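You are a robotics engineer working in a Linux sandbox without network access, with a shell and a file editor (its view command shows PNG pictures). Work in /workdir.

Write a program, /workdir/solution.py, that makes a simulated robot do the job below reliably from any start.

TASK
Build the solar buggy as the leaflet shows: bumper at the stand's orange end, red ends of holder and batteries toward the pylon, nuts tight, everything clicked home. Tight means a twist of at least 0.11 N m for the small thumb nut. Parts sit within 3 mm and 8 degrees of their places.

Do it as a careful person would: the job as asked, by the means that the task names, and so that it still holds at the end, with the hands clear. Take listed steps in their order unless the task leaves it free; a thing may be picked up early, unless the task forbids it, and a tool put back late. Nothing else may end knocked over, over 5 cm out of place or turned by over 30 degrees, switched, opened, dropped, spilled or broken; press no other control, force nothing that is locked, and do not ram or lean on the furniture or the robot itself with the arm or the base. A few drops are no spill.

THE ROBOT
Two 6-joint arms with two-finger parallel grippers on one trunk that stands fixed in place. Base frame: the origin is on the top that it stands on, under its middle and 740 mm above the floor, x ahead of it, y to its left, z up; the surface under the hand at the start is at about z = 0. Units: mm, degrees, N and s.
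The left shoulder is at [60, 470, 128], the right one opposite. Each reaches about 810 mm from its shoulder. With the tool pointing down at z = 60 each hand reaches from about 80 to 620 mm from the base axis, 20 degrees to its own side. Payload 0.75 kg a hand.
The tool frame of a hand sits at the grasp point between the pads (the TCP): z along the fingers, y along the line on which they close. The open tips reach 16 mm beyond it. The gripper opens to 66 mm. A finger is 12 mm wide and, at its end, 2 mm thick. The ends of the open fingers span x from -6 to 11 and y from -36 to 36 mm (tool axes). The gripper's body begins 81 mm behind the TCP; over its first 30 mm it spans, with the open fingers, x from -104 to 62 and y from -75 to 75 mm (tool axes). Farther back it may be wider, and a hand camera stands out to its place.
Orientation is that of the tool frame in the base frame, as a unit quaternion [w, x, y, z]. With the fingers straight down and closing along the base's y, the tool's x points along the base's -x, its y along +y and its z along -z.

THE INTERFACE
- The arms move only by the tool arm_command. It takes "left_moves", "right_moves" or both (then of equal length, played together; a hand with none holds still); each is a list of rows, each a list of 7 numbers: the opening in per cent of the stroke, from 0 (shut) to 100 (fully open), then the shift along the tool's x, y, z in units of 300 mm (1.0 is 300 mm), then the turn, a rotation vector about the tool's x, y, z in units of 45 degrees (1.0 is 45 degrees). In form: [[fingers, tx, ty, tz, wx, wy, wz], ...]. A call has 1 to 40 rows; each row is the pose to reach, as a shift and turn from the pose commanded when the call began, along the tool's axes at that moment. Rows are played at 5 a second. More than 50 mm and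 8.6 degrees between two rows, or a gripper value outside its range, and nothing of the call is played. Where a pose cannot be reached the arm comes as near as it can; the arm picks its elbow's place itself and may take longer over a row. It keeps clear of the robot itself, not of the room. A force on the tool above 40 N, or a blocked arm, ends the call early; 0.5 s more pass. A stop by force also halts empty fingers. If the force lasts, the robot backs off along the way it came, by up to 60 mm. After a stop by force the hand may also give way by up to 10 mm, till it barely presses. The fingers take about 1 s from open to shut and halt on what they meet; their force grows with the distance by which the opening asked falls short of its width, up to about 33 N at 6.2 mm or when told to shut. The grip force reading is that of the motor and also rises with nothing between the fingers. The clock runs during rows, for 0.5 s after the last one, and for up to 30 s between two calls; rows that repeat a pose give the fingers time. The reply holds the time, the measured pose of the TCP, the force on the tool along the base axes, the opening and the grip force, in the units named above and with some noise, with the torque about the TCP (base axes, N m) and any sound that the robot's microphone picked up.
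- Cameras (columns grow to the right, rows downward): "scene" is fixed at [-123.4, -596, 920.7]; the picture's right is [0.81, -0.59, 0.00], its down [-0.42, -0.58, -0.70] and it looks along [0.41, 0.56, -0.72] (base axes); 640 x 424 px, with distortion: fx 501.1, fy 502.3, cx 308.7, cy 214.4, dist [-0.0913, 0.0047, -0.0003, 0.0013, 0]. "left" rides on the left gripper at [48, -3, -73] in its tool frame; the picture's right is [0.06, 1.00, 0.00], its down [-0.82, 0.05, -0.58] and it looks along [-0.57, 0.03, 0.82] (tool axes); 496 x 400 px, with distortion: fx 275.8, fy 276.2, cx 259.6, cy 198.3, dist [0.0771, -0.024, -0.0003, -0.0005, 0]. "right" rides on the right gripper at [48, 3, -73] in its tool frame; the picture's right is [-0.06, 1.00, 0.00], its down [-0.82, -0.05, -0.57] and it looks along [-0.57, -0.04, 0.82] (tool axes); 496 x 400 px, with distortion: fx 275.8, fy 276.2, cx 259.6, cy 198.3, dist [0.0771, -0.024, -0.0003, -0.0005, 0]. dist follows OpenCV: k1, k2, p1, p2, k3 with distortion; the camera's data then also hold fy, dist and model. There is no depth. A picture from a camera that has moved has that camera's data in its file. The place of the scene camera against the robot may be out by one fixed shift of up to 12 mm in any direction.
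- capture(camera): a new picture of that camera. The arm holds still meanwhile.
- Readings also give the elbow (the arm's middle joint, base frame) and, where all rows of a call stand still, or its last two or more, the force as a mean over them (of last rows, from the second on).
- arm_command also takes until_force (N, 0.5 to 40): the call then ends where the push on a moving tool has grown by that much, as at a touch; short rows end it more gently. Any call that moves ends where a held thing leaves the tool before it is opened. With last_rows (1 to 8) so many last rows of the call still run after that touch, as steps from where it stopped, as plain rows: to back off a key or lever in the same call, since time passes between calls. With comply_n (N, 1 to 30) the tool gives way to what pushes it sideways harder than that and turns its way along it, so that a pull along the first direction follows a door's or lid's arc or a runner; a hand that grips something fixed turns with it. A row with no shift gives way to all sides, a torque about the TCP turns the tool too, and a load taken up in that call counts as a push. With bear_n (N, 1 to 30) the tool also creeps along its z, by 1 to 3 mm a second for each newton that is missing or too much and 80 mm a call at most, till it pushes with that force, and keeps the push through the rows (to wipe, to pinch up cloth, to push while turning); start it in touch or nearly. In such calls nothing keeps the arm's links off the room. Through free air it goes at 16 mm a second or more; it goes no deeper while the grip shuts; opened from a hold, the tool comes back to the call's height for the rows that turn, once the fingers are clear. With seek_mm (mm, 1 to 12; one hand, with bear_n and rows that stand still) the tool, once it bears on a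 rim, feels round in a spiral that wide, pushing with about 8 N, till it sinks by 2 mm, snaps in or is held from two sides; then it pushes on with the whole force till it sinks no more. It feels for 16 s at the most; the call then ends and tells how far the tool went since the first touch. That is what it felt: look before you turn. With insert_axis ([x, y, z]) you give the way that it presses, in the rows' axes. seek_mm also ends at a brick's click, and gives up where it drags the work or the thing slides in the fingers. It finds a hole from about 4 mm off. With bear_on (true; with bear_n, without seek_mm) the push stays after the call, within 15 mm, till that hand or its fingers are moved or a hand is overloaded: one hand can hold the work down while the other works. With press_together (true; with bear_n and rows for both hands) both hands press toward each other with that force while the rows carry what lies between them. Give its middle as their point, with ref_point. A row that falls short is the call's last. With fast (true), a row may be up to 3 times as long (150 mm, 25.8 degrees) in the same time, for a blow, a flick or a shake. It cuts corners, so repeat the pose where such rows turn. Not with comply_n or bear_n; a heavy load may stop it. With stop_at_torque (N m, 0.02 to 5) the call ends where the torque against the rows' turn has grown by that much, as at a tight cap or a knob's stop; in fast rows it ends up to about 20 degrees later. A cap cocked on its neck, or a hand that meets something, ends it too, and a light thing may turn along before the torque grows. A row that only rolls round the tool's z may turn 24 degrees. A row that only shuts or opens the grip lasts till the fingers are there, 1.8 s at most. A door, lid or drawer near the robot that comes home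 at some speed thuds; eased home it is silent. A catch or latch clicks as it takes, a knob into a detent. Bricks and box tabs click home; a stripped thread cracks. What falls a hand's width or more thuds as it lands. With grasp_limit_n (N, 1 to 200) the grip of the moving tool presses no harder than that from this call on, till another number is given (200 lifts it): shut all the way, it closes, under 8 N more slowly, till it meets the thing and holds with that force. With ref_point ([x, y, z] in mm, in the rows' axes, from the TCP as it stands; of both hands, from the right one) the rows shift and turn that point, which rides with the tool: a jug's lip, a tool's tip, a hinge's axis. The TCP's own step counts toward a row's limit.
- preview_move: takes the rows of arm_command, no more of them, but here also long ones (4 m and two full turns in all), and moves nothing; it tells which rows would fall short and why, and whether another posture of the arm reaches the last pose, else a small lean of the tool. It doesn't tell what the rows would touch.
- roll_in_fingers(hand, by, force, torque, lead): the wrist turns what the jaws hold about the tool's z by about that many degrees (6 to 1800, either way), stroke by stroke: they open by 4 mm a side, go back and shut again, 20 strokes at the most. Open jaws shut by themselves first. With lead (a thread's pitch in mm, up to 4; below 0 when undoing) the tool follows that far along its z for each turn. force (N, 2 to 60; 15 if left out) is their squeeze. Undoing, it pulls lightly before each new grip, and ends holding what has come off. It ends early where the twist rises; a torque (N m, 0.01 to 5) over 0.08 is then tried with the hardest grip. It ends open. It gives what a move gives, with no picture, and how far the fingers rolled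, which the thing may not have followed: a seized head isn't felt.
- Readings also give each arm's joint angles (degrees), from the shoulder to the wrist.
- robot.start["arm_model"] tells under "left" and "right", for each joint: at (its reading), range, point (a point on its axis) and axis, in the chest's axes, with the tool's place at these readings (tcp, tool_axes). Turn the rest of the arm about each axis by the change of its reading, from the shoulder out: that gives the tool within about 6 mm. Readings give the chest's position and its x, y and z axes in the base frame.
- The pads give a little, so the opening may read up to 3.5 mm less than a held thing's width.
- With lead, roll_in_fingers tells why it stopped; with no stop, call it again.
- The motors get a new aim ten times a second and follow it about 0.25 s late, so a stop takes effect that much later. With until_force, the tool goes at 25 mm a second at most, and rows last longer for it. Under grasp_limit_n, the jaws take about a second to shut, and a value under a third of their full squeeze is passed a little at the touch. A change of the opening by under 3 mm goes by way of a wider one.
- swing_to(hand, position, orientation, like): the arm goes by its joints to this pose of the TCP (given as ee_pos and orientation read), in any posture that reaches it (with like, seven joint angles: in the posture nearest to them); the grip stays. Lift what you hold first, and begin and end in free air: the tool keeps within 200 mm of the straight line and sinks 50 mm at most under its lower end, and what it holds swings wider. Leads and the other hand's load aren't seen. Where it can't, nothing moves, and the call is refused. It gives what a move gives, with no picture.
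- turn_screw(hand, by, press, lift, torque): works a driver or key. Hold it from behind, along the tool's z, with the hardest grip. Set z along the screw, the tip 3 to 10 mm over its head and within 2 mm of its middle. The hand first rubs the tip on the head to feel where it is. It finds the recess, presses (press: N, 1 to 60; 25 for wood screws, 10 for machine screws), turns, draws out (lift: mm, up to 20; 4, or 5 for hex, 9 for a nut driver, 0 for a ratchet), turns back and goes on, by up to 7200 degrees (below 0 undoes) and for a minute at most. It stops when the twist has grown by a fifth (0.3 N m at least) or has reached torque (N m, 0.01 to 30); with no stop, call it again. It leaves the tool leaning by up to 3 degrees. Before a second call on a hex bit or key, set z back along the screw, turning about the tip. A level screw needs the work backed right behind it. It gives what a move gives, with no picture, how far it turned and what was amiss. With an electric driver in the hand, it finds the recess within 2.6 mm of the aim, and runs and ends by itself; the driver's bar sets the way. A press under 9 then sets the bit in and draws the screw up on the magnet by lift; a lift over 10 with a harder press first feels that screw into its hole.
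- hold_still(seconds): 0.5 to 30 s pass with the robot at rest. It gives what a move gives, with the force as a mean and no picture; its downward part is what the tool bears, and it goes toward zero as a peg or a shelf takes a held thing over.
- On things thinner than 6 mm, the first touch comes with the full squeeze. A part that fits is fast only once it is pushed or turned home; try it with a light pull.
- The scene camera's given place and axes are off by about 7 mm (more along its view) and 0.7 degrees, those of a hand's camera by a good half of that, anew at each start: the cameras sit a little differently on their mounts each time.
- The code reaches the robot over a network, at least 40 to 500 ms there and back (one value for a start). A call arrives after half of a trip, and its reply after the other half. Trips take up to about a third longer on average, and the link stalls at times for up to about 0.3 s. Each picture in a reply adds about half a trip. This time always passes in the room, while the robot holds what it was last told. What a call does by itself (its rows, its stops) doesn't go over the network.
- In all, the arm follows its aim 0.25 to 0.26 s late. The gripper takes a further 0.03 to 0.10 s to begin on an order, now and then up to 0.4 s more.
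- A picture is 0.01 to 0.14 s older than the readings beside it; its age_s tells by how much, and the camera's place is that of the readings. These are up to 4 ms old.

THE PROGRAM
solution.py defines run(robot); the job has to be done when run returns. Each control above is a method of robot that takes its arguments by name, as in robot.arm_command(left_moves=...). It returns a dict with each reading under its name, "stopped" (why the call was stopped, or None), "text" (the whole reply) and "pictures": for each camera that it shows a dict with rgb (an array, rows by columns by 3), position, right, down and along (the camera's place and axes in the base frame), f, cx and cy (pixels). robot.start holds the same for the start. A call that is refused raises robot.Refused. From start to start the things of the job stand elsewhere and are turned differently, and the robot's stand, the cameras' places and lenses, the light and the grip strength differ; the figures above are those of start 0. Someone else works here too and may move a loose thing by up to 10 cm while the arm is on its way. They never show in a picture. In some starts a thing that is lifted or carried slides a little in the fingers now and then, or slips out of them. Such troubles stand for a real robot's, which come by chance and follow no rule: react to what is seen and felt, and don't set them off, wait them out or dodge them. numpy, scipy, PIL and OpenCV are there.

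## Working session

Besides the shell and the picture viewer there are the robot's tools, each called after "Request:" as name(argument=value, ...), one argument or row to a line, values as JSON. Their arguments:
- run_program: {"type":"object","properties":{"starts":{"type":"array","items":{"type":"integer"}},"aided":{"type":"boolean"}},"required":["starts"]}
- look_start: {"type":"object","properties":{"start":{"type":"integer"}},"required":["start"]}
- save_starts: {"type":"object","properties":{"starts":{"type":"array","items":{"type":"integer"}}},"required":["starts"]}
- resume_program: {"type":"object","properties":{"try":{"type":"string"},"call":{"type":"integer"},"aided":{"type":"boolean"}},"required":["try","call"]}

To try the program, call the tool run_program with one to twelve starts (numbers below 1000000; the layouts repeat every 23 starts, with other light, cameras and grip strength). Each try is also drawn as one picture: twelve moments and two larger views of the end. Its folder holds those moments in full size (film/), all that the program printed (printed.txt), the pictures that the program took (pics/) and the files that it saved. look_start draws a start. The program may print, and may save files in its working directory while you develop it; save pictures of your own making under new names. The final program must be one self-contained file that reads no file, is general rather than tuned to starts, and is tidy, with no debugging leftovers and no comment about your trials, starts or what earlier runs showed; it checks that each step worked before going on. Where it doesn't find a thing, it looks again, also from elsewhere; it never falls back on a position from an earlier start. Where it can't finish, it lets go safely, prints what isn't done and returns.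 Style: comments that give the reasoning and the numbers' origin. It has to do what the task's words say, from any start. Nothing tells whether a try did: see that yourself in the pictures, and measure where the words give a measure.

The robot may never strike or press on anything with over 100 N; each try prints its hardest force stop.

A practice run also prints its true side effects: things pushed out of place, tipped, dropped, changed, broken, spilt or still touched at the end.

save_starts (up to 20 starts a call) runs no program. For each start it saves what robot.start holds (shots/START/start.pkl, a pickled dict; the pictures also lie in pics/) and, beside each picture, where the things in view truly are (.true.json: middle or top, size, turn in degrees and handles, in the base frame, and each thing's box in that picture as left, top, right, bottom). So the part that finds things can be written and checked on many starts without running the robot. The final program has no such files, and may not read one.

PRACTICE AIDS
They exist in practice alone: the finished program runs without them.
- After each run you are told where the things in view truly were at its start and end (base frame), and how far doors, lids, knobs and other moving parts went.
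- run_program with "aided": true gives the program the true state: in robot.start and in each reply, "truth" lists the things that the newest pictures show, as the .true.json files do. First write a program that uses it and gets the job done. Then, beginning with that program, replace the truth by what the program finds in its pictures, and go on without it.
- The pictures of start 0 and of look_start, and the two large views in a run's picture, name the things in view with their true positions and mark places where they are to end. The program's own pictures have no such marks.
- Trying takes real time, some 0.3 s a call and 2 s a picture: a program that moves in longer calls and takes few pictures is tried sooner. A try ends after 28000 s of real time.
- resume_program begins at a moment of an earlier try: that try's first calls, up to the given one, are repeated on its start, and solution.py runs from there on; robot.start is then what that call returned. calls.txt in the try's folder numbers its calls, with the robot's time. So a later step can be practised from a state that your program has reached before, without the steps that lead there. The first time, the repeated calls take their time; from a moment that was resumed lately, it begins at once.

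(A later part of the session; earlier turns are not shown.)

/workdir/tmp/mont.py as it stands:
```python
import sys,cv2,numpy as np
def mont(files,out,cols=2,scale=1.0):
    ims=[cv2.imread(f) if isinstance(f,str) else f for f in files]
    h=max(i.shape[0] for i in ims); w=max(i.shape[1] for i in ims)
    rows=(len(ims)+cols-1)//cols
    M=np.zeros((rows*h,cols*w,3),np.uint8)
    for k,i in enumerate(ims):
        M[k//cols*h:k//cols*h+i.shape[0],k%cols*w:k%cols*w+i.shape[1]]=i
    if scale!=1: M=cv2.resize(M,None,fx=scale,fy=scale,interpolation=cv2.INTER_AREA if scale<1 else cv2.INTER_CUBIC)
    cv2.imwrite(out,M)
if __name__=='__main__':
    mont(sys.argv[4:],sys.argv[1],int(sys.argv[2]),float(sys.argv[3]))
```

```bash
cd /workdir; cat src/f_zstray.py; cat tmp/sm.sh tmp/lg.sh tmp/z1.py tmp/z2.py tmp/ed.py; cat exp/dev.py exp/steps.py
```

```text
# --------------------------------------------------------------- stray parts
# A part that has fallen may lie any way up, and on anything. Its colours give the
# place and a rough pose; its edges, in several pictures together, give the exact one.

@functools.lru_cache(None)
def sprites(kind):
    """What a part shows from 200 directions: 100 points each, their paints and normals, and the area of a point."""
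    solid, k = kind.solid, np.arange(200) + 0.5
    z, azimuth = 1 - k / 100, k * math.pi * (3 - 5 ** 0.5)
    sights, seen = np.c_[np.sqrt(1 - z * z) * np.cos(azimuth), np.sqrt(1 - z * z) * np.sin(azimuth), z], []
    shares = np.stack(np.meshgrid(*[(np.arange(22) + 0.5) / 22] * 2), -1).reshape(-1, 2)
    for sight in sights:
        across, eye = tipping(UP, sight)[:3, :2], solid.middle + 3000 * sight
        flat = (solid.corners - solid.middle) @ across
        rays = unit(solid.middle + (flat.min(0) + shares * np.ptp(flat, axis=0)) @ across.T - eye)
        depth, paint, normal = solid.cast(eye, rays)
        hits = np.flatnonzero(np.isfinite(depth))
        some = hits[np.linspace(0, len(hits) - 1, 100).round().astype(int)]
        seen.append((eye + rays[some] * depth[some, None], paint[some], normal[some],
                     np.ptp(flat, axis=0).prod() * len(hits) / len(rays) / 100))
    return sights, *(np.array(v) for v in zip(*seen))


class Evidence:
    """Where a picture shows a part's colours (1), where it doesn't (-1), and where known things leave that open (0)."""

    def __init__(self, shot, kind, known):
        self.shot, self.kind, self.known = shot, kind, known
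        self.maps = [np.float32(np.where(shot.view.matches(name), 1, -1) * (shot.view.free > 0) * ~shot.covered(known, 2, name))
                     for name in kind.colours]

    def depth(self):
        """How far the known things are, at every third pixel."""
        v, u = np.mgrid[1:self.maps[0].shape[0] + 2:3, 1:self.maps[0].shape[1] + 2:3]
        return cast(self.shot.scene(self.known), self.shot.view.rays(np.stack([u, v], -1)))[0].reshape(u.shape)

    def vote(self, points):
        """A point that doesn't show the colours may be hidden, so that counts half."""
        pixels, in_view = self.shot.project(points)
        value = View.read(np.max(self.maps, 0), pixels)
        return in_view * np.maximum(value, value / 2)

    def agreement(self, poses):
        """For each pose of the part: the area of it that shows in the right colour, less the area that doesn't."""
        sights, points, paints, normals, areas = sprites(self.kind)
        eye, axes = self.shot.camera()[:3, 3], poses[:, :3, :3]
        side = (np.einsum("pij,pi->pj", axes, eye - poses[:, :3, 3] - axes @ self.kind.solid.middle) @ sights.T).argmax(1)
        points = points[side] @ axes.transpose(0, 2, 1) + poses[:, None, :3, 3]
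        pixels, upward = self.shot.project(points)[0], np.einsum("pmj,pj->pm", normals[side], axes[:, 2])
        value = sum(View.read(image, pixels) * shows(name, paints[side], upward) for name, image in zip(self.kind.colours, self.maps))
        u, v = (np.clip(pixels[..., k] / 3, 0, self.depth.shape[1 - k] - 1).astype(int) for k in (0, 1))
        value *= np.linalg.norm(points - eye, axis=2) < self.depth[v, u] + 4
        return np.where(points[..., 2] < -1.5, -1, value).sum(1) * areas[side]


def likely_places(evidence, kind, ground, clutter_heights, near):
    """Points where several pictures show the part's colours: above the clutter, and on or near the ground's heights."""
    step = 5.0 if near is not None else 8.0
    ranges = [(v - 160, v + 160) for v in near[:2]] if near is not None else [(30, 740), (-620, 620)]
    points = np.stack(np.meshgrid(*(np.arange(*r, step) for r in ranges + [(3, 125)]), indexing="ij"), -1)
    possible = ((points[..., 2] > height_at(widened(clutter_heights, 6), points))
                & (points[..., 2] < height_at(widened(ground, 15), points) + min(2 * kind.solid.radius, 60)))
    count = np.zeros(possible.shape)
    count[possible] = np.maximum(sum(e.vote(points[possible]) for e in evidence) - 1, 0)
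    count = gaussian_filter(count, max(0.3 * kind.solid.radius / step, 0.8), mode="constant")
    least = count.max() / 8
    while count.max() > least:
        place = points[np.unravel_index(count.argmax(), count.shape)]
        count[np.linalg.norm(points - place, axis=3) < 1.5 * kind.solid.radius] = 0
        yield place


def rough_poses(evidence, kind, place):
    """The poses near a place that agree best with the colours, by climbing from many orientations."""
    random, solid = np.random.default_rng(0), kind.solid

    def posed(axes, middles):
        poses = np.tile(np.eye(4), (len(axes), 1, 1))
        poses[:, :3, :3], poses[:, :3, 3] = axes, middles - axes @ solid.middle
        return poses, sum(e.agreement(poses) for e in evidence)
    lying = [(spin("z", yaw) @ rest.pose)[:3, :3] for rest in kind.rests if rest.stable for yaw in range(0, 360, 10)]
    axes = np.concatenate([Rotation.from_quat(random.normal(size=(1200, 4))).as_matrix(), lying * 3])
    poses, scores = posed(axes, place + random.normal(size=(len(axes), 3)) * 0.12 * solid.radius)
    for size, count in zip(np.geomspace(1, 0.15, 10), (80, 80, 60, 60, 40, 40, 40, 30, 30, 30)):
        poses = poses[np.argsort(-scores)[:count]]
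        steps = random.normal(size=(10, count, 6)) * size * np.repeat([1.5 + 0.08 * solid.radius, 10 * DEG], 3)
        steps[0] = 0
        axes = Rotation.from_rotvec(steps[..., 3:].reshape(-1, 3)).as_matrix() @ np.tile(poses[:, :3, :3], (10, 1, 1))
        poses, scores = posed(axes, (poses[:, :3, 3] + poses[:, :3, :3] @ solid.middle + steps[..., :3]).reshape(-1, 3))
        best = scores.reshape(10, count).argmax(0) * count + np.arange(count)
        poses, scores = poses[best], scores[best]
    distinct = []
    for t in poses[np.argsort(-scores)]:
        if all(np.linalg.norm(twist_between(t, kind.nearest_twin(other, t))[3:]) > 25 * DEG for other in distinct):
            distinct.append(t)
    return distinct[:5]


def nearest_rest(thing):
    """The part laid into the stable rest that it is within 25 degrees and 6 mm of, or None."""
    kind = thing.kind
    for rest in kind.rests:
        for roll in [kind.rolled(a) for a in range(0, 360, 10)] if kind.axis else [np.eye(4)]:
            t = thing.pose @ roll
            middle = apply(rest.pose, kind.solid.middle)
            if rest.stable and angle_between(t[:3, :3] @ rest.pose[2, :3], UP) < 25 and abs(thing.centre()[2] - middle[2]) < 6:
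                axes = tipping(t[:3, :3] @ rest.pose[2, :3], UP)[:3, :3] @ t[:3, :3]
                return Thing(kind, pose(np.r_[thing.centre()[:2], middle[2]] - axes @ kind.solid.middle, axes), rest)
    return None


def refine(shots, thing, others):
    """Fits a thing to several pictures together, each with its own small error. Gives its likeness in them."""
    for mm, degrees in ((3, 8), (1.5, 4)):
        prior = np.linalg.inv(thing.spread(mm, degrees))
        normal, pull = prior.copy(), np.zeros(6)
        for shot in shots:
            found = shot.sight(thing, others, mm, degrees)
            if found.quality > 0.4:
                trust = np.linalg.inv(np.eye(6) + found.information @ spread(0.7, 0.3))
                normal += trust @ found.information
                pull += trust @ (found.information + prior) @ twist_between(thing.pose, shot.camera() @ found.pose)
        thing.pose = laid_down(thing, twisted(thing.pose, np.linalg.solve(normal, pull))).pose
    likenesses = sorted(shot.sight(thing, others, 0.8, 0.7).likeness for shot in shots)
    # Shadows or fingers may spoil a view or two.
    return np.mean(likenesses[-3:]) * (1 - 0.15 / len(likenesses))


def locate(shots, kind, known, clutter_heights, near=None):
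    """The likeliest (likeness, thing) for a part that lies in any way, near a point or anywhere."""
    evidence, best = {shot: Evidence(shot, kind, known) for shot in shots}, (0.0, None)
    for _, thing in find(shots, kind, known)[:1]:
        views = clear_views(shots, thing, known, 5)
        best = (refine(views, thing, known) + 0.07, thing) if len(views) > 1 else best
    ground = np.maximum(relief([thing for thing in known if thing.kind.name not in ("leaflet", "robot")]), clutter_heights)
    for place in itertools.islice(likely_places(evidence.values(), kind, ground, clutter_heights, near), 6):
        views = clear_views(shots, Thing(kind, pose(place - kind.solid.middle)), known, 5)
        for t in rough_poses([evidence[shot] for shot in views], kind, place) if len(views) > 1 else ():
            free = Thing(kind, kind.right_way_up(t), None)
            options = [(refine(views, free, known), free)]
            lying = nearest_rest(free)
            if lying:  # far more often than not, it lies plainly on the table, and upright
                options.append((refine(views, lying, known) + (0.05 if lying.rest.tilt else 0.07), lying))
            note("candidate", place, [(round(l, 2), round(angle_between(th.pose[:3, 2], UP)), *th.centre().round()) for l, th in options])  # dev
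            best = max(best, *options, key=lambda pair: pair[0])
            if options[0][0] < best[0] - 0.3 or best[0] < 0.15:
                break
        if best[0] > 0.6 and np.linalg.norm(best[1].centre() - place) < 1.5 * kind.solid.radius:
            break
    return best
#!/bin/bash
# sm.sh RUN : troubles of each start, repeats folded
for d in /workdir/runs/$1_start${2:-*}; do echo "--- $(basename $d)"; awk '/=====/{k=$4} /TROUBLE|search|FLIP|DONE|Lost|Error|SLID|slid near/{n=$1;$1="";s=$0;gsub(/np.float64|array|stopped in row|; the commanded pose is now the measured one/,"",s);gsub(/ +/," ",s);key=k substr(s,1,18);c[key]++; if(c[key]<=2) print n,k,s}' $d/log.txt | cut -c1-${W:-125}; done
#!/bin/bash
# lg.sh RUN_start FROMSTEP [TOSTEP] [extra filter]
awk -v a="$2" -v b="${3:-99}" '/=====/{k=$3} k>=a&&k<=b' /workdir/runs/$1/log.txt | grep -v -E "travel|steady|opened|at grasp| base |${4:-zzzz}" | sed 's/stopped in row//;s/; the commanded.*//;s/np.float64//g;s/  */ /g' | cut -c1-${W:-130}
from core import *
# z1.py run n1 n2 ... : in-hand fit and base fit overlays
b,R=runrecs(sys.argv[1]);ims=[];R=[r for r in R if r["shot"]]
for n in map(int,sys.argv[2:]):
    rs=[r for r in R if r['n']==n];s=rs[0]['shot'];kind=ALLK[rs[0]['kind']];items=[]
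    held=[r['held'] for r in rs if 'held' in r];fr=[r['frame'] for r in rs if 'frame' in r]
    hs=[(kind.solid,inverse(s.arm.mount)@held[0])] if held else []
    if held: items.append(hs[0])
    if fr: items.append((assembly(rs[0]['built']),inverse(s.camera())@fr[0],hs))
    for r in rs:
        if 'thing' in r: items.append((kind.solid,inverse(s.camera())@r['thing']))
    ims.append(draw(s.view,items,pad=int(os.environ.get('PAD',35)),size=int(os.environ.get('SZ',420)),text=str(n)))
mont(ims,'m.png',int(os.environ.get('NC',3)))
from core import *
# z2.py run n... : whole pictures
d=sorted(glob.glob(f'/workdir/runs/{sys.argv[1]}*'))[0]
caps=[int(l.split()[0]) for l in open(d+'/calls.txt') if 'capture' in l];pics=[f for f in sorted(glob.glob(d+'/pics/*.png'),key=lambda f:int(os.path.basename(f).split('_')[0])) if '/000_' not in f]
caps=caps[len(caps)-len(pics):]
ims=[]
for n in map(int,sys.argv[2:]):
    k=int(np.argmin([abs(c-n) for c in caps]));im=cv2.imread(pics[k]);s=float(os.environ.get('S',1));im=cv2.resize(im,None,fx=s,fy=s,interpolation=cv2.INTER_CUBIC);cv2.putText(im,str(caps[k]),(3,14),0,0.5,(0,0,255),1);ims.append(im)
mont(ims,'m.png',int(os.environ.get('NC',3)))
import os;os.chdir('/workdir')
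def sub(f,a,b,cnt=1):
    s=open(f).read();assert s.count(a)>=1,(f,a);open(f,'w').write(s.replace(a,b) if cnt==0 else s.replace(a,b,cnt))
def between(f,a,b,new):
    s=open(f).read();i=s.index(a);j=s.index(b,i) if b else len(s);open(f,'w').write(s[:i]+new+s[j:])
A,B,C,D,E,F,G,H,I=['src/'+n+'.py' for n in 'a_geometry b_solids c_parts d_vision e_arm f_world g_plan h_table i_build'.split()]

import pickle,time,zlib,base64,traceback
np.set_printoptions(precision=2,suppress=True,linewidth=250)
class Spy:
    def __init__(s,robot,n=0):
        s.robot,s.n,s.start,s.Refused,s.t,s.recs=robot,n,robot.start,robot.Refused,0,[];s.truth=[];s.log=open('log.txt','w');s.raw=open('raw.txt','w');s.t0=time.time()
    def __getattr__(s,name):
        def call(**k):
            r=getattr(s.robot,name)(**k);s.n+=1;s.truth=r.get('truth') or s.truth;s.t=r.get('time_s',s.t)
            if name!='capture':
                o={a:b for a,b in k.items() if not a.endswith('_moves')}
                s.raw.write(f"#{s.n} {name} {o} {[(a,len(b),np.round(b[-1],3).tolist()) for a,b in k.items() if a.endswith('_moves')]}\n{r.get('text')}\n");s.raw.flush()
                odd={a:b for a,b in r.items() if not a.startswith(('left','right','chest','time_s','text','pictures','truth')) and b}
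                if r.get('stopped') or r.get('heard'): note('   !',r.get('heard') or '',(r.get('stopped') or '')[:150])
            return r
        return call
SPY=None
def fmt(v):
    return f'{v:.2f}' if isinstance(v,(float,np.floating)) else str(np.round(v,2)+0) if isinstance(v,np.ndarray) else str(v)
def note(*a,**k):
    if SPY is None: return
    SPY.log.write(f'{SPY.n} '+' '.join(map(fmt,a))+'\n');SPY.log.flush()
    if k:
        if 'shot' in k: s=k.pop('shot');k.update(arm=s.arm.name,q=s.q,gap=s.gap)
        SPY.recs.append(dict(k,n=SPY.n,what=a[0],built=len(B.built),kind=STEPS[min(len(B.built),len(STEPS)-1)].kind.name))
ALLK={k.name:k for k in PARTS+[STAND]}
def dump(b):
    th=lambda t:(t.kind.name,t.pose,None if not t.rest else -1 if t.rest is t.kind.laid_out else t.kind.rests.index(t.rest))
    return dict(n=SPY.n,arms=[{k:v for k,v in a.__dict__.items() if k!='robot'} for a in b.arms],stand=th(b.stand),loose=[th(t) for t in b.loose],frame=b.frame(),
        leaflets=[(2*l.solid.high[1],l.pose) for l in b.leaflets],heights=b.heights.astype(np.uint8),built=[(STEPS.index(s),t) for s,t in b.built],busy=b.arms.index(b.busy) if b.busy else None)
def restore_builder(robot,d):
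    b=Builder.__new__(Builder);b.robot=robot;b.arms=[]
    for v in d['arms']:
        a=Arm.__new__(Arm);a.__dict__.update(v);a.robot=robot;a.sounds='';b.arms.append(a)
    th=lambda n,p,r:Thing(ALLK[n],p,None if r is None else ALLK[n].laid_out if r<0 or (r==0 and n=='panel' and p[2,3]>6) else ALLK[n].rests[r])
    b.stand=th(*d['stand']);b.loose=[th(*x) for x in d['loose']];b.leaflets=[Thing(leaflet(w),p) for w,p in d['leaflets']]
    b.heights=d['heights'].astype(np.float32);b.layers=Room.layered(b.heights);b.built=[];b.buggy=None;b.busy=None if d['busy'] is None else b.arms[d['busy']]
    b.load=b.last_seen=None
    for i in d['built']: b.add(*((STEPS[i],STEPS[i].seat) if isinstance(i,int) else (STEPS[i[0]],i[1])))
    if b.buggy: b.buggy.pose=d['frame']
    return b
def save(name):
    pickle.dump(dump(B),open(f'state_{name}.pkl','wb'));pickle.dump(SPY.recs,open('recs.pkl','wb'))
def begin(robot):
    global SPY,B
    if STATE:
        d=pickle.loads(zlib.decompress(base64.b64decode(STATE)));SPY=Spy(robot,d['n']);B=restore_builder(SPY,d)
    else:
        SPY=Spy(robot);B=Builder(SPY);B.survey();save(0)
        note('chart',[(t.kind.name,*t.pose[:2,3].round().astype(int).tolist()) for t in B.loose])
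    return B
def run(robot):
    b=None
    try:
        b=begin(robot)
        if 'prepare' in globals(): prepare(b)
        for step in STEPS[len(b.built):LAST]:
            note('=====',len(b.built),step.kind.name,'t',round(SPY.t),'real',round(time.time()-SPY.t0))
            b.perform(step);save(len(b.built))
        import resource;note('DONE','t',round(SPY.t),'real',round(time.time()-SPY.t0),'MB',resource.getrusage(0).ru_maxrss//1024)
    except Exception:
        note(traceback.format_exc()[-900:]);pickle.dump(SPY.recs,open('recs.pkl','wb'))
    if b: b.withdraw()
```

```bash
cd /workdir; cat src/e_arm.py
```

```text
# ---------------------------------------------------------------------- arms

JOINTS = [0, 1, 3, 4, 5, 6]  # the third of the seven listed joints is rigid
DOWN = spin("y", 180)
STROKE = 66.0
STIFFNESS = np.array([2900, 3500, 5500, 1200, 4200, 1500])  # N mm a degree, from pressing on the table


class Trouble(Exception):
    """A step went wrong in a way that a fresh attempt may cure."""


class Arm:
    """Moves one arm to true poses, making up for its encoder offsets and its friction."""

    # What the cameras calibrate: six joint zeros, then twists of the foot and of the tool.
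    ERROR_SIZES = np.r_[np.array([1.2, 1.0, 1.0, 3.0, 2.0, 3.0]) * DEG,
                        0.7, 0.7, 1.5, np.array([0.3, 0.3, 0.1]) * DEG,
                        0.7, 0.7, 1.0, np.array([0.25, 0.25, 0.3]) * DEG]

    def __init__(self, robot, name):
        self.robot, self.name = robot, name
        self.side = 1 if name == "left" else -1
        start, model = robot.start, robot.start["arm_model"][name]
        chest = pose(start["chest position"], np.array(start["chest axes"]).T)
        self.zero = np.array(model["at"])[JOINTS] * DEG
        self.limits = np.array(model["range"])[JOINTS] * DEG
        self.points = apply(chest, np.array(model["point"])[JOINTS])
        self.axes = unit(np.array(model["axis"])[JOINTS] @ chest[:3, :3].T)
        self.home = chest @ pose(model["tcp"], Rotation.from_matrix(np.array(model["tool_axes"]).T).as_matrix())
        self.foot = pose(self.points[1])
        self._home_angles, (hinge, forearm, along) = self._angles(self.home)
        self._senses = np.sign((self.axes * [(0, 0, 1), hinge, hinge, forearm, hinge, along]).sum(1))
        self.errors = np.zeros(18)
        self.opening = STROKE
        self.take(start)
        given = start["pictures"][name]
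        axes = Rotation.from_matrix(np.array([given["right"], given["down"], given["along"]], float).T).as_matrix()
        self.mount, self.gains = inverse(self.chain(self.q)[0]) @ pose(given["position"], axes), np.ones(3)
        self.sounds = ""
        self.assume_at_rest()

    def chain(self, q):
        """Pose of the tool as the motors see it, and its twist per radian of each joint."""
        t, points, axes = np.eye(4), [], []
        for point, axis, angle in zip(self.points, self.axes, q - self.zero):
            points.append(apply(t, point))
            axes.append(t[:3, :3] @ axis)
            r = turn(axis * angle)
            t = t @ pose(point - r @ point, r)
        t = t @ self.home
        return t, np.vstack([(np.cross(axes, t[:3, 3] - points) @ t[:3, :3]).T, (axes @ t[:3, :3]).T])

    def _invert(self, target, q):
        for _ in range(40):
            t, rows = self.chain(q)
            step = np.linalg.lstsq(rows, twist_between(t, target), rcond=None)[0]
            q = q + step * min(1.0, 0.5 / (np.abs(step).max() + 1e-12))
            if np.abs(step).max() < 1e-4:
                return q
        return None

    def _foot_error(self):
        return twisted(self.foot, self.errors[6:12]) @ inverse(self.foot)

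    def tool(self, q=None):
        """The true pose of the tool."""
        q = self.q if q is None else q
        return twisted(self._foot_error() @ self.chain(q + self.errors[:6])[0], self.errors[12:])

    def error_rows(self, q):
        """Twist of the tool per calibration number."""
        t, rows = self.chain(q + self.errors[:6])
        return np.hstack([rows, carry_twist(inverse(self.foot) @ t), np.eye(6)])

    def _angles(self, tools):
        """Joint angles in closed form (elbow up, wrist unflipped), each in its own sense and from its own zero."""
        wrist = tools[..., :3, :3] @ apply(inverse(self.home), self.points[4]) + tools[..., :3, 3] - self.points[1]
        upper, fore = np.linalg.norm(self.points[2] - self.points[1]), np.linalg.norm(self.points[4] - self.points[2])
        swing, span = np.arctan2(wrist[..., 1], wrist[..., 0]), np.linalg.norm(wrist, axis=-1)
        bend = np.arccos(np.clip((span ** 2 - upper ** 2 - fore ** 2) / (2 * upper * fore), -1, 1))
        rise = np.arcsin(wrist[..., 2] / span) + np.arctan2(fore * np.sin(bend), upper + fore * np.cos(bend))
        hinge = np.stack([-np.sin(swing), np.cos(swing), 0 * swing], -1)
        forearm = np.stack([np.cos(swing) * np.cos(rise - bend), np.sin(swing) * np.cos(rise - bend), np.sin(rise - bend)], -1)
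        under, y, z = np.cross(hinge, forearm), tools[..., :3, 1], tools[..., :3, 2]
        twist = np.arctan2((z * hinge).sum(-1), (z * under).sum(-1))
        pivot = np.cos(twist)[..., None] * hinge - np.sin(twist)[..., None] * under
        roll = np.arctan2((np.cross(pivot, y) * z).sum(-1), (pivot * y).sum(-1))
        angles = np.stack([swing, -rise, bend, twist, np.arccos(np.clip((z * forearm).sum(-1), -1, 1)), roll], -1)
        return angles, (hinge, forearm, z)

    def roughly(self, targets):
        """Joint readings for one pose or many, good to about a degree."""
        angles = self._angles(inverse(self._foot_error()) @ targets)[0]
        q = self.zero + self._senses * (angles - self._home_angles) - self.errors[:6]
        return (q + math.pi) % (2 * math.pi) - math.pi

    def solve(self, target, near=None):
        """Joint readings that truly give this pose, or None."""
        wanted = inverse(self._foot_error()) @ target @ inverse(twisted(np.eye(4), self.errors[12:]))
        q = self._invert(wanted, (self.roughly(target) if near is None else near) + self.errors[:6])
        return None if q is None else q - self.errors[:6]

    def margin(self, q):
        """Degrees to the nearest joint limit. A nearly straight elbow or wrist counts as one."""
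        if q is None:
            return -90.0
        low = np.maximum(self.limits[:, 0], np.array([-180, -180, 14, -140, 10, -180]) * DEG)
        high = np.minimum(self.limits[:, 1], np.array([180, 180, 162, 140, 180, 180]) * DEG)
        return np.minimum(q - low, high - q).min(-1) / DEG - 4

    def take(self, reply):
        """Keeps the readings. Joint angles come in steps of 0.1 degree; the pose reading refines them."""
        w, x, y, z = reply[self.name + "_orientation"]
        read = pose(reply[self.name + "_ee_pos"], Rotation.from_quat([x, y, z, w]).as_matrix())
        rough = np.array(reply[self.name + "_joint angles"])[JOINTS] * DEG
        t, rows = self.chain(rough)
        weighted = rows.T @ np.linalg.inv(spread(0.1, 0.06))
        self.q = rough + np.linalg.solve(weighted @ rows + np.eye(6) / (0.03 * DEG) ** 2,
                                         weighted @ twist_between(t, read))
        self.gap = reply[self.name + "_finger_gap"]
        self.force = np.array(reply[self.name + "_force"])

    def lead(self, q, sliding):
        """How far each joint's command runs ahead of it while it slides forward (+1) or back (-1).

        Measured on the free arm: the shoulder's friction and sag grow with the reach."""
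        reach = np.linalg.norm((self.chain(q)[0][:3, 3] - self.points[1])[:2]) / 500
        friction = np.array([0.11, 0.1 + 0.8 * reach, 0.3, 0.12, 0.08, 0.17])
        return (np.array([0, -1.1 * reach, -0.4, 0, 0, 0]) + friction * sliding) * DEG

    def assume_at_rest(self):
        """After the robot has moved the command by itself, it is taken to balance the arm."""
        self.sliding = np.zeros(6)
        self.aim = self.q + self.lead(self.q, self.sliding)

    def send(self, targets, **options):
        """One call. The targets are poses relative to the commanded pose at its start."""
        rows = [[100 * self.opening / STROKE, *t[:3, 3] / 300, *rotvec(t) / (45 * DEG)] for t in targets]
        try:
            reply = self.robot.arm_command(**{self.name + "_moves": [[float(v) for v in row] for row in rows]}, **options)
        except self.robot.Refused as refusal:
            self.assume_at_rest()
            raise Trouble(str(refusal)) from refusal
        self.take(reply)
        self.sounds += str(reply.get("heard") or "")
        if reply["stopped"]:  # a stop sets the command to the measured pose
            self.sliding, self.aim = np.zeros(6), self.q.copy()
        return reply

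    def play(self, path, rest=2, touching=False, **options):
        """Runs through joint positions, one a row, taking up each joint's friction where it turns round."""
        path, last = list(path) + [path[-1]] * rest, self.q
        while True:
            base, targets = inverse(self.chain(self.aim)[0]), [np.eye(4)]
            while path and len(targets) <= 36:
                q = path.pop(0)
                turned = np.abs(q - last) > 0.1 * DEG
                self.sliding, last = np.where(turned, np.sign(q - last), self.sliding), np.where(turned, q, last)
                self.aim = q + self.lead(q, self.sliding)
                step = twist_between(targets[-1], base @ self.chain(self.aim)[0])
                # A row may span 50 mm and 8.6 degrees.
                parts = 1 + int(max(np.linalg.norm(step[:3]) / 48, np.linalg.norm(step[3:]) / (8.4 * DEG)))
                targets += [twisted(targets[-1], step * (k + 1) / parts) for k in range(parts)]
            reply = self.send(targets[1:41], **options)
            if reply["stopped"]:
                raise Trouble(reply["stopped"])
            if not path:
                if not touching:
                    self.aim = self.q + np.clip(self.aim - self.q, self.lead(self.q, -1.5), self.lead(self.q, 1.5))
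                return

    def follow(self, way, speed=40.0, **options):
        """Through joint positions at up to speed mm a row, easing in and out so that the soft joints don't overshoot."""
        way = np.array([self.q, *way])
        marks = [self.chain(q)[0] for q in way]
        steps = np.array([twist_between(a, b) for a, b in zip(marks, marks[1:])])
        rows = np.r_[0, np.cumsum(np.maximum(np.linalg.norm(steps[:, :3], axis=1) / speed, np.linalg.norm(steps[:, 3:], axis=1) / (7.5 * DEG)))]
        self.play(np.transpose([np.interp(eased(rows[-1]) * rows[-1], rows, angles) for angles in way.T]), **options)

    def glide(self, q, **options):
        self.follow(np.linspace(self.q, q, 5)[1:], **options)

    def straight(self, start, target, speed):
        """Joint positions along a straight way to a true pose, up to speed mm apart."""
        here = self.tool(start)
        whole = twist_between(here, target)
        path = [start]
        for share in eased(max(np.linalg.norm(whole[:3]) / speed, np.linalg.norm(whole[3:]) / (6 * DEG))):
            path.append(self.solve(twisted(here, whole * share), path[-1]))
            if path[-1] is None or self.margin(path[-1]) < min(-3.0, self.margin(start) - 0.5):
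                raise Trouble("a straight move leaves the %s arm's reach" % self.name)
        return path[1:]

    def line(self, target, speed=20.0, **options):
        self.play(self.straight(self.q, target, speed), **options)

    def settle(self, target, way=(0, 0, -1), within=0.4, tries=6):
        """Comes to rest at the target, heading along way.

        The joints stick and slip, so small corrections miss. Each one is therefore made with a
        run-up that has all joints sliding in the same sense every time."""
        goal = self.solve(target, self.q)
        back = self.solve(shift(*-8 * np.array(way)) @ target, self.q)
        if goal is None or back is None:
            raise Trouble("a pose is beyond the %s arm's reach" % self.name)
        sense = np.where(np.abs(goal - back) > 0.15 * DEG, np.sign(goal - back), 1)
        run_up = sense * np.maximum(np.abs(goal - back), np.array([0.4, 0.4, 0.6, 0.5, 0.6, 0.6]) * DEG)
        for attempt in range(tries):
            start = [self.q + (goal - run_up - self.q) * share for share in (0.5, 1, 1)]
            self.play(start + [goal - run_up * share for share in (0.75, 0.5, 0.3, 0.15, 0.05, 0)])
            expected = self.q + self.lead(self.q, sense)
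            self.aim += (expected - self.aim) * (1.0, 0.7, 0.5)[min(attempt, 2)]
            off = self.tool()[:3, 3] - target[:3, 3]
            along = off @ way
            if np.linalg.norm(off - along * np.array(way)) < within * (1 + 0.15 * attempt) and abs(along) < 1.5:
                return

    def bend(self, force):
        """By how much the command has to lead each joint to press with a force (base frame)."""
        t, rows = self.chain(self.q)
        return rows[:3].T @ (force @ t[:3, :3]) / STIFFNESS * DEG

    def push(self, force):
        """Presses on what the tool touches. A command that merely lay deeper would push sideways too."""
        bend = self.bend(force)
        self.play([self.q + bend * share for share in (0.4, 0.55, 0.7, 0.85, 1)], rest=3, touching=True)

    def relax(self):
        """Takes the push off, so that the hand stays where it is when it lets go."""
        self.sliding = np.zeros(6)
        self.play([self.q], rest=1)

    def seek(self, force, way, reach):
        """Feels so many mm around for a hole while it pushes along way (base frame)."""
        self.send([np.eye(4)] * 12, bear_n=force, seek_mm=reach, insert_axis=[float(v) for v in way @ self.tool()[:3, :3]])
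        self.assume_at_rest()
        self.aim += self.bend(-self.force)

    def wrist(self):
        """The last joint's angle in degrees, counted about the tool's z."""
        return self._senses[5] * self.q[5] / DEG

    def roll(self, angle, rate, **options):
        """Turns the last joint alone to such an angle, by up to rate degrees a row. Tells whether it was stopped."""
        by = angle - self._senses[5] * self.aim[5] / DEG
        rows = math.ceil(abs(by) / rate + 1e-6)
        self.aim[5] = self._senses[5] * angle * DEG
        return bool(self.send([spin("z", by * (k + 1) / rows) for k in range(rows)], **options)["stopped"])

    def grip(self, opening, **options):
        self.opening = float(np.clip(opening, 0, STROKE))
        return self.send([np.eye(4)] * 3, **options)


def eased(length):
    """Shares of a way that is so many full rows long, with slower rows at both ends."""
    count = math.ceil(length + 2)
    speeds = np.minimum(np.minimum(np.arange(1, count + 1) / 2, np.arange(count, 0, -1) / 3), 1)
    return np.cumsum(speeds) / speeds.sum()
```

```bash
cd /workdir; ls runs/030_start28 | head -50; tmp/lg.sh 030_start28 15 18; echo; tmp/lg.sh 030_start14 16 19
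```

```text
calls.txt
film
film.png
log.txt
pics
printed.txt
raw.txt
recs.pkl
solution.py
state_0.pkl
state_1.pkl
state_10.pkl
state_11.pkl
state_12.pkl
state_13.pkl
state_14.pkl
state_15.pkl
state_16.pkl
state_17.pkl
state_18.pkl
state_19.pkl
state_2.pkl
state_3.pkl
state_4.pkl
state_5.pkl
state_6.pkl
state_7.pkl
state_8.pkl
state_9.pkl
922 ===== 15 pylon t 1965 real 1645
922 plan pylon right seat 7.19 [ 283.92 -172.86] [336.93 106.28] 40 40 [20. 20.] [ 3.38 0. 60.77]
925 hover 0.69 0.37 84 [0.19 0.05 1.31]
927 hover 0.59 0.26 84 [-0.05 -0.13 0.83]
931 shut 25.50 28 [-0.02 0.61 0.65]
933 in hand [0.46 0.46 0.46 0.4 0.26 0.24 0.15] 85 [-0.19 -0.12 -0.04] [-0.06 -0.65 0.53]
941 off [ 0.01 -0.01 12.37] [ 0.06 -0.11 0.13]
942 in [-0.23 0.43 4.25] [ 9.1 14.4 2.2] 25.50 
943 moved [-0.11 0.79 3.81] [ 7.5 11. 0.8] 
944 ! snap 
944 pressed [-0.39 0.76 -0.13] [-3.8 -6.7 13.7] 25.50 snap
948 ===== 16 motor t 2018 real 1685
948 plan motor right seat 14.36 [ 391.27 -264.32] [336.4 107.03] 31.80 31.80 [20. 20.] [ 7.83 0. 18.48]
950 hover 0.70 0.59 115 [-0.45 1.02 -0.64]
952 hover 0.66 0.52 146 [ 0.01 -0.03 -0.63]
956 shut 18.50 19.80 [-0.58 -0.73 0.19]
958 in hand [0.68 0.68 0.68 0.68 0.64] 118 [-0.1 -0.02 -0.26] [-0.03 2. 0.21]
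958 TROUBLE a pose is beyond the right arm's reach [ 386.46 -271.32 37.27]
959 carry [50. 38. 38. 38. 38. 38. 40.]
963 put down [1.9 0.85 0.4 ]
966 plan motor left seat 5.07 [129.82 62.22] [336.4 107.03] 31.80 31.80 [0. 0.] [ 3.6 0. 20.5]
969 hover 0.70 0.52 145 [-0.47 -0.55 -0.65]
971 hover 0.61 0.42 193 [ 0.36 0.29 -0.16]
975 shut 18.50 19.80 [0.35 0.1 1.27]
977 in hand [0.72 0.72 0.72 0.72 0.5 ] 147 [0.09 0.05 0.1 ] [-0.2 -0.8 -0.13]
977 carry [ 40. 40. 40. 40. 75. 113. 135.]
983 off [-0.42 0.09 10.56] [-0.2 0.3 0.14]
984 in [-0.96 -0.73 2.33] [-0.7 1.2 6.5] 18.50 
985 moved [-0.8 -0.82 1.94] [0.9 0.5 7.2] 
990 hover 0.74 0.66 120 [-1.27 -0.86 -0.87]
995 tips 7 [ 2.79 -1.77 2.01] [ 1. 1.4 10.9] 
1000 hover 0.67 0.62 137 [-1.61 -1.45 0.81]
1006 tips 7 [ 0.51 -1.72 2.7 ] [-0.4 3.1 14.3] 
1009 plan motor left seat 5.77 [336.4 107.03] [336.4 107.03] 31.80 31.80 [0. 0.] [ 3.6 0. 20.5]
1011 hover 0.64 0.48 145 [-1.01 -0.39 -1.64]
1013 hover 0.59 0.51 207 [-0.01 -0.51 -0.69]
1019 shut 18.50 19.80 [-0.07 -0.05 1.35]
1021 in hand [0.65 0.65 0.64 0.65 0.53] 146 [-0.46 -0.13 0.03] [-0.24 -1.94 -0.05]
1021 carry [132. 133. 133. 133. 134. 134. 135.]
1026 off [-0.11 -0.69 10.3 ] [-0.1 0.02 -0.47]
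1029 off [-0.37 0.46 10.84] [-0.3 -0.13 0.06]
1030 in [-1.03 -0.4 2.21] [ 1.4 -1.3 2.4] 18.50 
1031 moved [-0.84 -0.75 0.32] [-0.4 -1. 3. ] 
1035 ===== 17 clip t 2194 real 1808
1035 plan clip right seat 15.29 [403.67 43.77] [336.12 106.18] 35 39 [30. 30.] [-8.12 0. 19.86]
1038 hover 0.90 0.87 37 [-0.86 0.79 0.76]
1040 hover 0.90 0.86 40 [ 0.19 -0.12 1.15]
1046 shut 26.50 27 [0.91 1.88 0.24]
1048 in hand [0.95 0.95 0.96 0.95 0.95] 22 [ 0.07 -0.01 -0.17] [-0.31 0.02 0.21]
1048 carry [ 45. 69. 89. 105. 122. 131. 136.]
1053 off [ 0.55 0.07 11.67] [-0.3 -0.09 -0.09]
1054 ! snap 
1054 in [0.41 0.14 0.9 ] [-0.2 -0.5 4. ] 26.50 snap
1058 ===== 18 propeller t 2240 real 1842
1058 plan propeller right 0.00 12.20 [ 503.85 -265.74] [170. -20.] 33 33 [0. 0.] [-3.18 -1.69 24.4 ]
1060 hover 0.72 0.70 226 [-0.66 0.4 0.23]
1062 hover 0.65 0.64 314 [-0.08 0.21 0.63]
1069 shut 19.90 21 [1.12 0.94 0.22]
1071 in hand [0.65 0.64 0.64 0.52 0.64] 160 [ 0.14 -0.09 0.28] [ 0.6 0.16 -4.29]
1071 carry [45. 45. 45. 45. 45. 45. 46.]
1075 put down [ 0.58 0.56 -1.65]
1078 plan propeller left seat 2.39 [169.88 -19.11] [336.15 123.9 ] 33 33 [10. 87.] [ 2.84 -5.34 23.56]
1081 hover 0.75 0.73 282 [-0.77 -0.57 0.29]
1083 hover 0.68 0.66 321 [-0.2 -0.02 0.04]
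1087 shut 19.90 21 [ 2. -1.02 0.19]
1089 in hand [0.68 0.69 0.7 0.55 0.69] 178 [ 0.55 -0.1 -0.38] [-1.29 1.52 -3.18]
1089 carry [ 45. 53. 60. 69. 65. 90. 112.]
1097 off [ 0.19 10.12 0.07] [-0.07 -0.36 -0.18]
1098 in [2.23 4.91 0.66] [-5.2 11.6 3.9] 19.90 
1103 ! snap, pop, pop 12 (left hand): it sank and bears again, or is held from two sides
1103 sought [ 3.62 -10.04 2.47] [-3.3 4.1 2.2] 19.90 snap, pop, pop
1107 DONE t 2346 real 1928 MB 327

733 ===== 16 motor t 1596 real 1386
733 plan motor left seat 11.65 [ 237.63 -146.59] [286.44 106.75] 31.80 31.80 [20. 20.] [-1.06 0. 20.95]
736 hover 0.70 0.54 147 [ 0.39 -0.93 0.14]
738 hover 0.71 0.48 182 [ 0.01 -0.2 0.09]
743 shut 18.10 19.80 [-0.55 0.89 -0.52]
745 in hand [0.73 0.73 0.73 0.53 0.3 ] 148 [-0.5 0.05 -0.25] [-0.11 0.13 -0.32]
745 carry [ 44. 41. 41. 41. 41. 86. 137.]
750 off [-0.43 0.7 11.59] [-0.05 -0.13 0.26]
756 off [-0.01 -0.34 11.37] [-0.08 -0.19 0.19]
757 in [-0.67 -1.12 0.32] [ 1.5 -1.1 3. ] 18.10 
761 ===== 17 clip t 1656 real 1429
761 plan clip left seat 7.70 [339.61 -7.61] [286.17 106.11] 30.80 39 [10. 10.] [ 5.98 0. 26.16]
763 hover 0.90 0.86 28 [-0.15 -0.23 0.94]
765 hover 0.85 0.81 52 [ 0.21 0.13 -0.24]
771 shut 26.30 27 [ 0.38 -0.78 -3.24]
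773 in hand [0.85 0.85 0.85 0.91 0.86] 55 [ 0.02 0.07 -0.27] [-0.05 0.96 -0.05]
779 off [-0.56 0.25 10.87] [-0.06 -0.05 -0.01]
780 in [ 0.09 -0.24 0.14] [0.5 1.8 7.2] 26.30 
781 ! snap 
781 pressed [ 0.23 -0.09 -0.86] [-1.3 2.9 22.5] 26.30 snap
785 ===== 18 propeller t 1705 real 1469
785 plan propeller right 0.00 12.69 [ 361.31 -331.82] [ 110. -120.] 33 33 [0. 0.] [ 1.69 -3.18 24.4 ]
788 hover 0.76 0.75 228 [-1.21 0.16 1.05]
790 hover 0.69 0.68 316 [ 0.11 -0.07 0.97]
796 shut 20.00 21 [-0.66 0.72 0.74]
798 in hand [0.7 0.7 0.7 0.56 0.7 ] 175 [-0.01 0.02 -0.08] [-0.82 0.51 -3.42]
798 carry [45. 45. 44. 44. 44. 44. 46.]
802 put down [ 0.38 0.15 -1.08]
805 plan propeller left seat 2.88 [ 109.68 -120.23] [286.74 123.53] 33 33 [10. 87.] [ 2.84 -5.34 23.56]
808 hover 0.73 0.71 282 [-0.27 -1.47 0.94]
810 hover 0.66 0.65 330 [-0.03 -0.37 1.22]
816 shut 19.60 21 [ 1.39 -0.44 -0.05]
818 in hand [0.68 0.7 0.71 0.57 0.68] 174 [ 0.05 -0.12 -0.57] [-1.86 2.19 -2.87]
818 carry [ 47. 55. 72. 125. 130. 154. 120.]
824 off [ 0.55 11.04 0.12] [ 0.19 -0.08 -0.29]
825 in [ 0.7 3.92 -2.06] [-3.4 14. 3.3] 19.60 
830 ! snap, pop, pop 12 (left hand): it sank and bears again, or is held from two sides
830 sought [ 1.17 -11.48 2.49] [-0.9 3.9 0.6] 19.60 snap, pop, pop
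834 TROUBLE the buggy can't be made out [298.69 191.44 93.05]
834 DONE t 1813 real 1559 MB 326
```

```bash
cd /workdir; grep -h -c pop runs/0[12]*/log.txt | tr '\n' ' '; echo; grep pop runs/0[123]*/log.txt | cut -c1-170; echo; ls runs/030_start28/film; cat runs/030_start28/printed.txt | tail -5
```

```text
0 0 0 0 0 0 0 0 0 0 0 0 0 0 0 0 0 1 0 0 0 0 0 1 0 0 0 0 0 0 0 0 0 0 0 
runs/026_start16/log.txt:387    ! pop 
runs/029_start1/log.txt:296    ! pop 
runs/030_start10/log.txt:1082    ! pop stopped in row 12 (left hand): it sank and bears again, or is held from two sides; the commanded pose is now the measured one
runs/030_start10/log.txt:1082 sought [ -5.35 -12.1   -4.73] [0.3 2.8 0.1] 19.80 pop
runs/030_start10/log.txt:1083 pressed [ -5.23 -12.47  -6.41] [-3.2 12.2  5.8] 19.80 pop
runs/030_start14/log.txt:830    ! snap, pop, pop stopped in row 12 (left hand): it sank and bears again, or is held from two sides; the commanded pose is now the measured
runs/030_start14/log.txt:830 sought [  1.17 -11.48   2.49] [-0.9  3.9  0.6] 19.60 snap, pop, pop
runs/030_start28/log.txt:1103    ! snap, pop, pop stopped in row 12 (left hand): it sank and bears again, or is held from two sides; the commanded pose is now the measure
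runs/030_start28/log.txt:1103 sought [  3.62 -10.04   2.47] [-3.3  4.1  2.2] 19.90 snap, pop, pop

00_0s.png
01_59s.png
02_145s.png
03_236s.png
04_380s.png
05_584s.png
06_802s.png
07_1046s.png
08_1291s.png
09_1592s.png
10_1961s.png
11_2351s.png
a pose is beyond the right arm's reach; trying again
```

```bash
cd /workdir; for d in runs/02[3-9]_* runs/030_*; do awk -v d=$(basename $d) '/=====/{k=$4} k=="propeller" && / (in|sought|moved|pressed|tips) \[/{print d,$0}' $d/log.txt 2>/dev/null; done | sed 's/  */ /g' | cut -c1-120
```

```text
028_start9 780 in [-0.01 0.52 -0.31] [-3.3 3. 3.7] 19.80 
028_start9 781 pressed [-0.87 -2.28 -0.1 ] [-2.8 11.2 7.3] 19.80 snap
029_start1 877 in [2.56 3.99 0.77] [-6.4 13.3 4.6] 19.70 
029_start1 878 moved [5.62 3.42 1.05] [-8.1 18.9 5.1] 
029_start1 879 pressed [ 5.13 3.67 -1.32] [-4.1 18.8 4.9] 19.70 
029_start13 778 in [-0.24 -0.04 -0.23] [-3. 3.9 2.1] 19.80 
029_start13 779 pressed [-0.7 -3.12 -0.1 ] [-1.7 13.2 6.3] 19.80 snap
029_start17 851 in [0.17 0.52 0.33] [-3.8 3.3 1.4] 19.80 
029_start17 852 pressed [-1.15 -2.52 0.03] [-1. 11.4 5.3] 19.80 snap
029_start7 844 in [1.45 4.25 0.88] [-5.6 10.3 3. ] 19.80 
029_start7 845 sought [ 1.4 -2.24 1.17] [-1.3 1.3 -1. ] 19.80 snap
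030_start10 1081 in [ 0.9 3.05 -0.79] [-5.5 14.3 3.8] 19.80 
030_start10 1082 sought [ -5.35 -12.1 -4.73] [0.3 2.8 0.1] 19.80 pop
030_start10 1083 pressed [ -5.23 -12.47 -6.41] [-3.2 12.2 5.8] 19.80 pop
030_start14 825 in [ 0.7 3.92 -2.06] [-3.4 14. 3.3] 19.60 
030_start14 830 sought [ 1.17 -11.48 2.49] [-0.9 3.9 0.6] 19.60 snap, pop, pop
030_start25 1211 in [-0.32 -0.16 0.94] [-2.3 4.5 2.2] 19.60 
030_start25 1212 pressed [-0.62 -1.82 0.4 ] [-2.9 12.4 6.1] 19.60 snap
030_start28 1098 in [2.23 4.91 0.66] [-5.2 11.6 3.9] 19.90 
030_start28 1103 sought [ 3.62 -10.04 2.47] [-3.3 4.1 2.2] 19.90 snap, pop, pop
```

View /workdir/runs/030_start28/film.png

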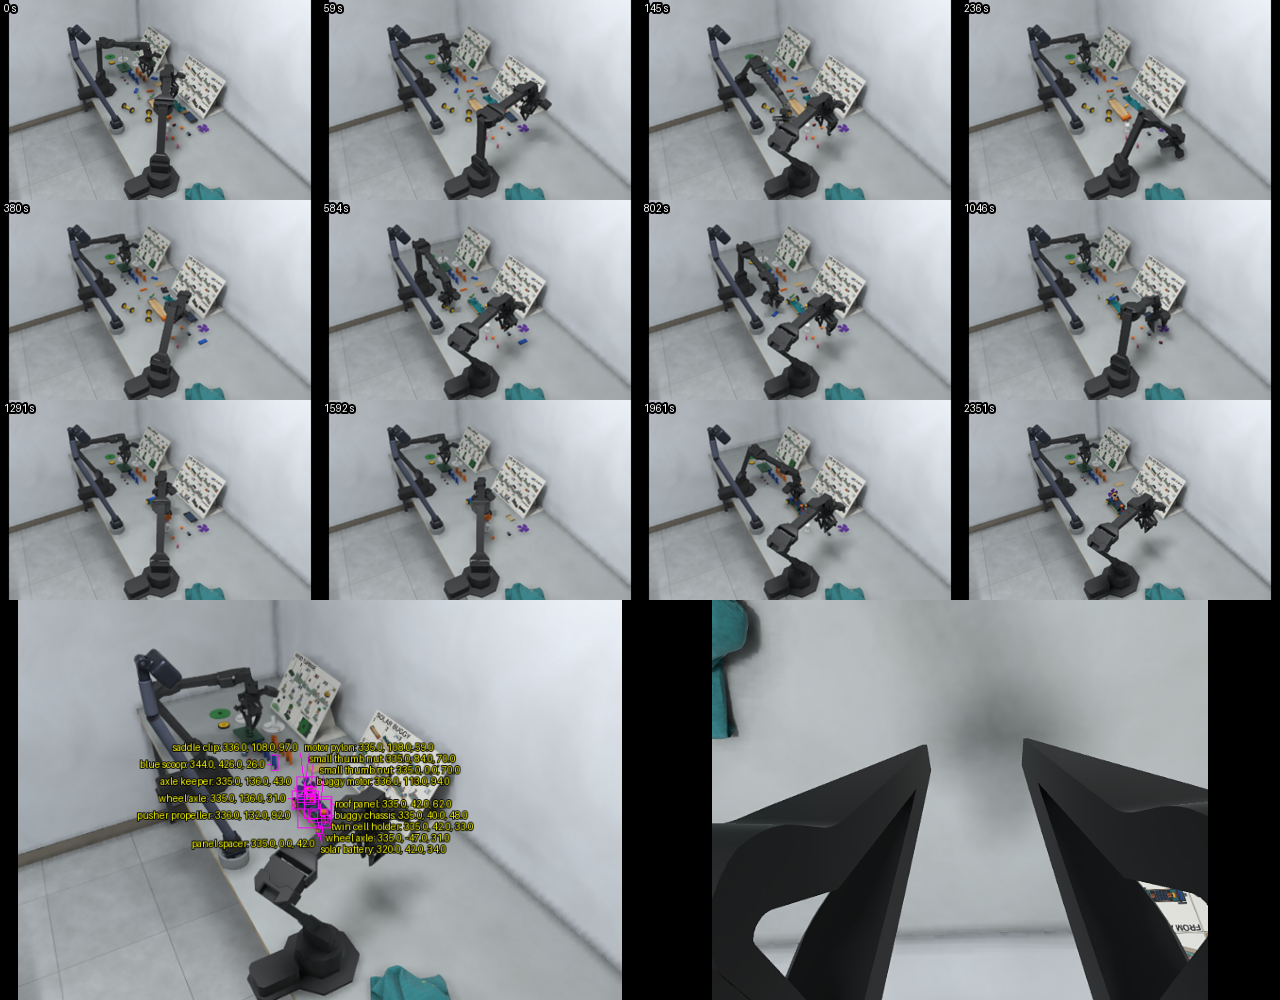

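```bash
cd /workdir; grep -A14 -E '^#(1097|1098|1103) ' runs/030_start28/raw.txt | grep -v -E 'right_|chest|elbow' | cut -c1-420; grep -A14 -E '^#(845) ' runs/029_start7/raw.txt | grep -v -E 'right_|chest|elbow' | cut -c1-420
```

```text
#1098 arm_command {} [('left_moves', 9, [0.0, -0.006, 0.001, 0.032, 0.001, 0.005, 0.003])]
time_s: 2326.2
left_ee_pos: [329.6, 149.0, 89.1]
left_orientation: [-0.071, -0.215, -0.687, 0.691]
left_force: [-5.2, 11.6, 3.9]
left_mean force: [-4.7, 12.34, 3.71]
left_ft_torque: [-0.07, -0.03, -0.18]
left_finger_gap: 19.9
left_grip_force: 21.0
left_joint angles: [22.0, 28.7, 0.0, 124.0, 98.4, 83.4, -86.2]
--
#1103 arm_command {'bear_n': 14, 'seek_mm': 3, 'insert_axis': [-0.15510682619548455, 0.04758255436057379, 0.9867511221738886]} [('left_moves', 12, [0.0, 0.0, 0.0, 0.0, 0.0, 0.0, 0.0])]
time_s: 2341.2
left_ee_pos: [330.9, 134.2, 90.7]
left_orientation: [-0.067, -0.212, -0.686, 0.693]
left_force: [-3.3, 4.1, 2.2]
left_mean force: [-5.33, 10.03, 4.35]
left_ft_torque: [-0.07, 0.02, 0.08]
left_finger_gap: 19.9
left_grip_force: 21.3
left_joint angles: [24.3, 29.3, 0.0, 122.2, 100.2, 82.6, -84.8]
#845 arm_command {'bear_n': 14, 'seek_mm': 3, 'insert_axis': [-0.143258200934411, 0.03868584922420907, 0.9889289642416796]} [('left_moves', 12, [0.0, 0.0, 0.0, 0.0, 0.0, 0.0, 0.0])]
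time_s: 2054.2
left_ee_pos: [352.1, 152.0, 97.0]
left_orientation: [-0.103, -0.164, -0.688, 0.7]
left_force: [-1.3, 1.3, -1.0]
left_mean force: [-5.83, 10.38, 3.77]
left_ft_torque: [-0.05, 0.03, 0.02]
left_finger_gap: 19.8
left_grip_force: 32.9
left_joint angles: [21.0, 28.3, 0.0, 124.5, 104.3, 82.8, -85.6]
```

```bash
cd /workdir/tmp; export OMP_NUM_THREADS=1 OPENBLAS_NUM_THREADS=1; awk '$1>=1089 && $1<=1098' ../runs/030_start28/log.txt | cut -c1-130; cat core.py | head -60; PAD=60 SZ=600 NC=2 python3 z1.py 030_start28 1091 1097
```

```text
1089 in hand [0.68 0.69 0.7  0.55 0.69] 178 [ 0.55 -0.1  -0.38] [-1.29  1.52 -3.18]
1089 carry [ 45.  53.  60.  69.  65.  90. 112.]
1091 steady
1091 base 0.59 320 [ 1.14 -0.3   0.51] [ 0.42 -0.13 -0.33]
1097 base 0.61 508 [ 0.82 -0.32  0.5 ] [ 0.42 -0.09 -0.35]
1097 off [ 0.19 10.12  0.07] [-0.07 -0.36 -0.18]
1098 in [2.23 4.91 0.66] [-5.2 11.6  3.9] 19.90 
# loads the source parts into one namespace for offline work
import glob,os,pickle,sys,json,time
_here=os.path.dirname(os.path.abspath(__file__))
for _f in sorted(glob.glob(_here+'/../src/[a-y]_*.py')):
    exec(compile(open(_f).read(),_f,'exec'))
STATE=None
exec(open(_here+'/../exp/dev.py').read())
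np.set_printoptions(precision=2,suppress=True,linewidth=200)
from mont import mont
def rgbof(view):
    return np.clip(view.features@np.linalg.inv(TO_FEATURES).T,0,255).astype(np.uint8)
def draw(view,items,S=3,pad=15,roi=None,size=None,text=None):
    """items: list of Outline or (solid,t,others)"""
    ol=[o if isinstance(o,Outline) else Outline.of(view,o[0],o[1],o[2] if len(o)>2 else (),2.0) for o in items]
    im=rgbof(view)[:,:,::-1]
    if roi is None:
        px=np.concatenate([o.pixels.reshape(-1,2) for o in ol[:1]]+[np.zeros((0,2))])
        if not len(px): px=np.array([[0,0],[495,399]])
        lo=np.maximum(px.min(0)-pad,0).astype(int);hi=np.minimum(px.max(0)+pad,[496,400]).astype(int)
    else: lo,hi=np.array(roi[:2]),np.array(roi[2:])
    if size: S=size/max(hi-lo)
    im=cv2.resize(np.ascontiguousarray(im[lo[1]:hi[1],lo[0]:hi[0]]),None,fx=S,fy=S,interpolation=cv2.INTER_CUBIC)
    for k,o in enumerate(ol):
        for p in o.pixels.reshape(-1,2):
            q=((p-lo+0.5)*S-0.5).round().astype(int)
            cv2.rectangle(im,(q[0],q[1]),(q[0]+int(S>2.5),q[1]+int(S>2.5)),[(255,0,255),(0,255,255),(0,255,0),(255,255,0)][k%4],-1)
    if text: cv2.putText(im,text,(3,12),0,0.42,(0,0,255),1)
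    return im
def campose(p): 
    return pose(p['position'],Rotation.from_matrix(np.array([p['right'],p['down'],p['along']],float).T).as_matrix())
def runrecs(run):
    """records of a run with rebuilt shots"""
    from data import loadpic
    d=sorted(glob.glob(f'/workdir/runs/{run}*'))[0]
    st=pickle.load(open(sorted(glob.glob(d+'/state_*.pkl'))[0],'rb'));b=restore_builder(None,st);arms={a.name:a for a in b.arms}
    out=[];shots={}
    caps=[int(l.split()[0]) for l in open(d+'/calls.txt') if 'capture' in l];pics=[f for f in sorted(glob.glob(d+'/pics/*.png'),key=lambda f:int(os.path.basename(f).split('_')[0])) if '/000_' not in f]
    caps=caps[len(caps)-len(pics):]
    for r in pickle.load(open(d+'/recs.pkl','rb')):
        if 'arm' in r:
            f=pics[caps.index(r['n']):][:1] if r['n'] in caps else []
            if f and r['n'] not in shots: shots[r['n']]=Shot(arms[r['arm']],r['q'],r['gap'],loadpic(f[0]))
        r['shot']=shots.get(r['n']);out.append(r)
    return b,out
def assembly(n): return Solid([p for s in STEPS[:n] for p in moved(s.kind.pieces,s.seat)])
```

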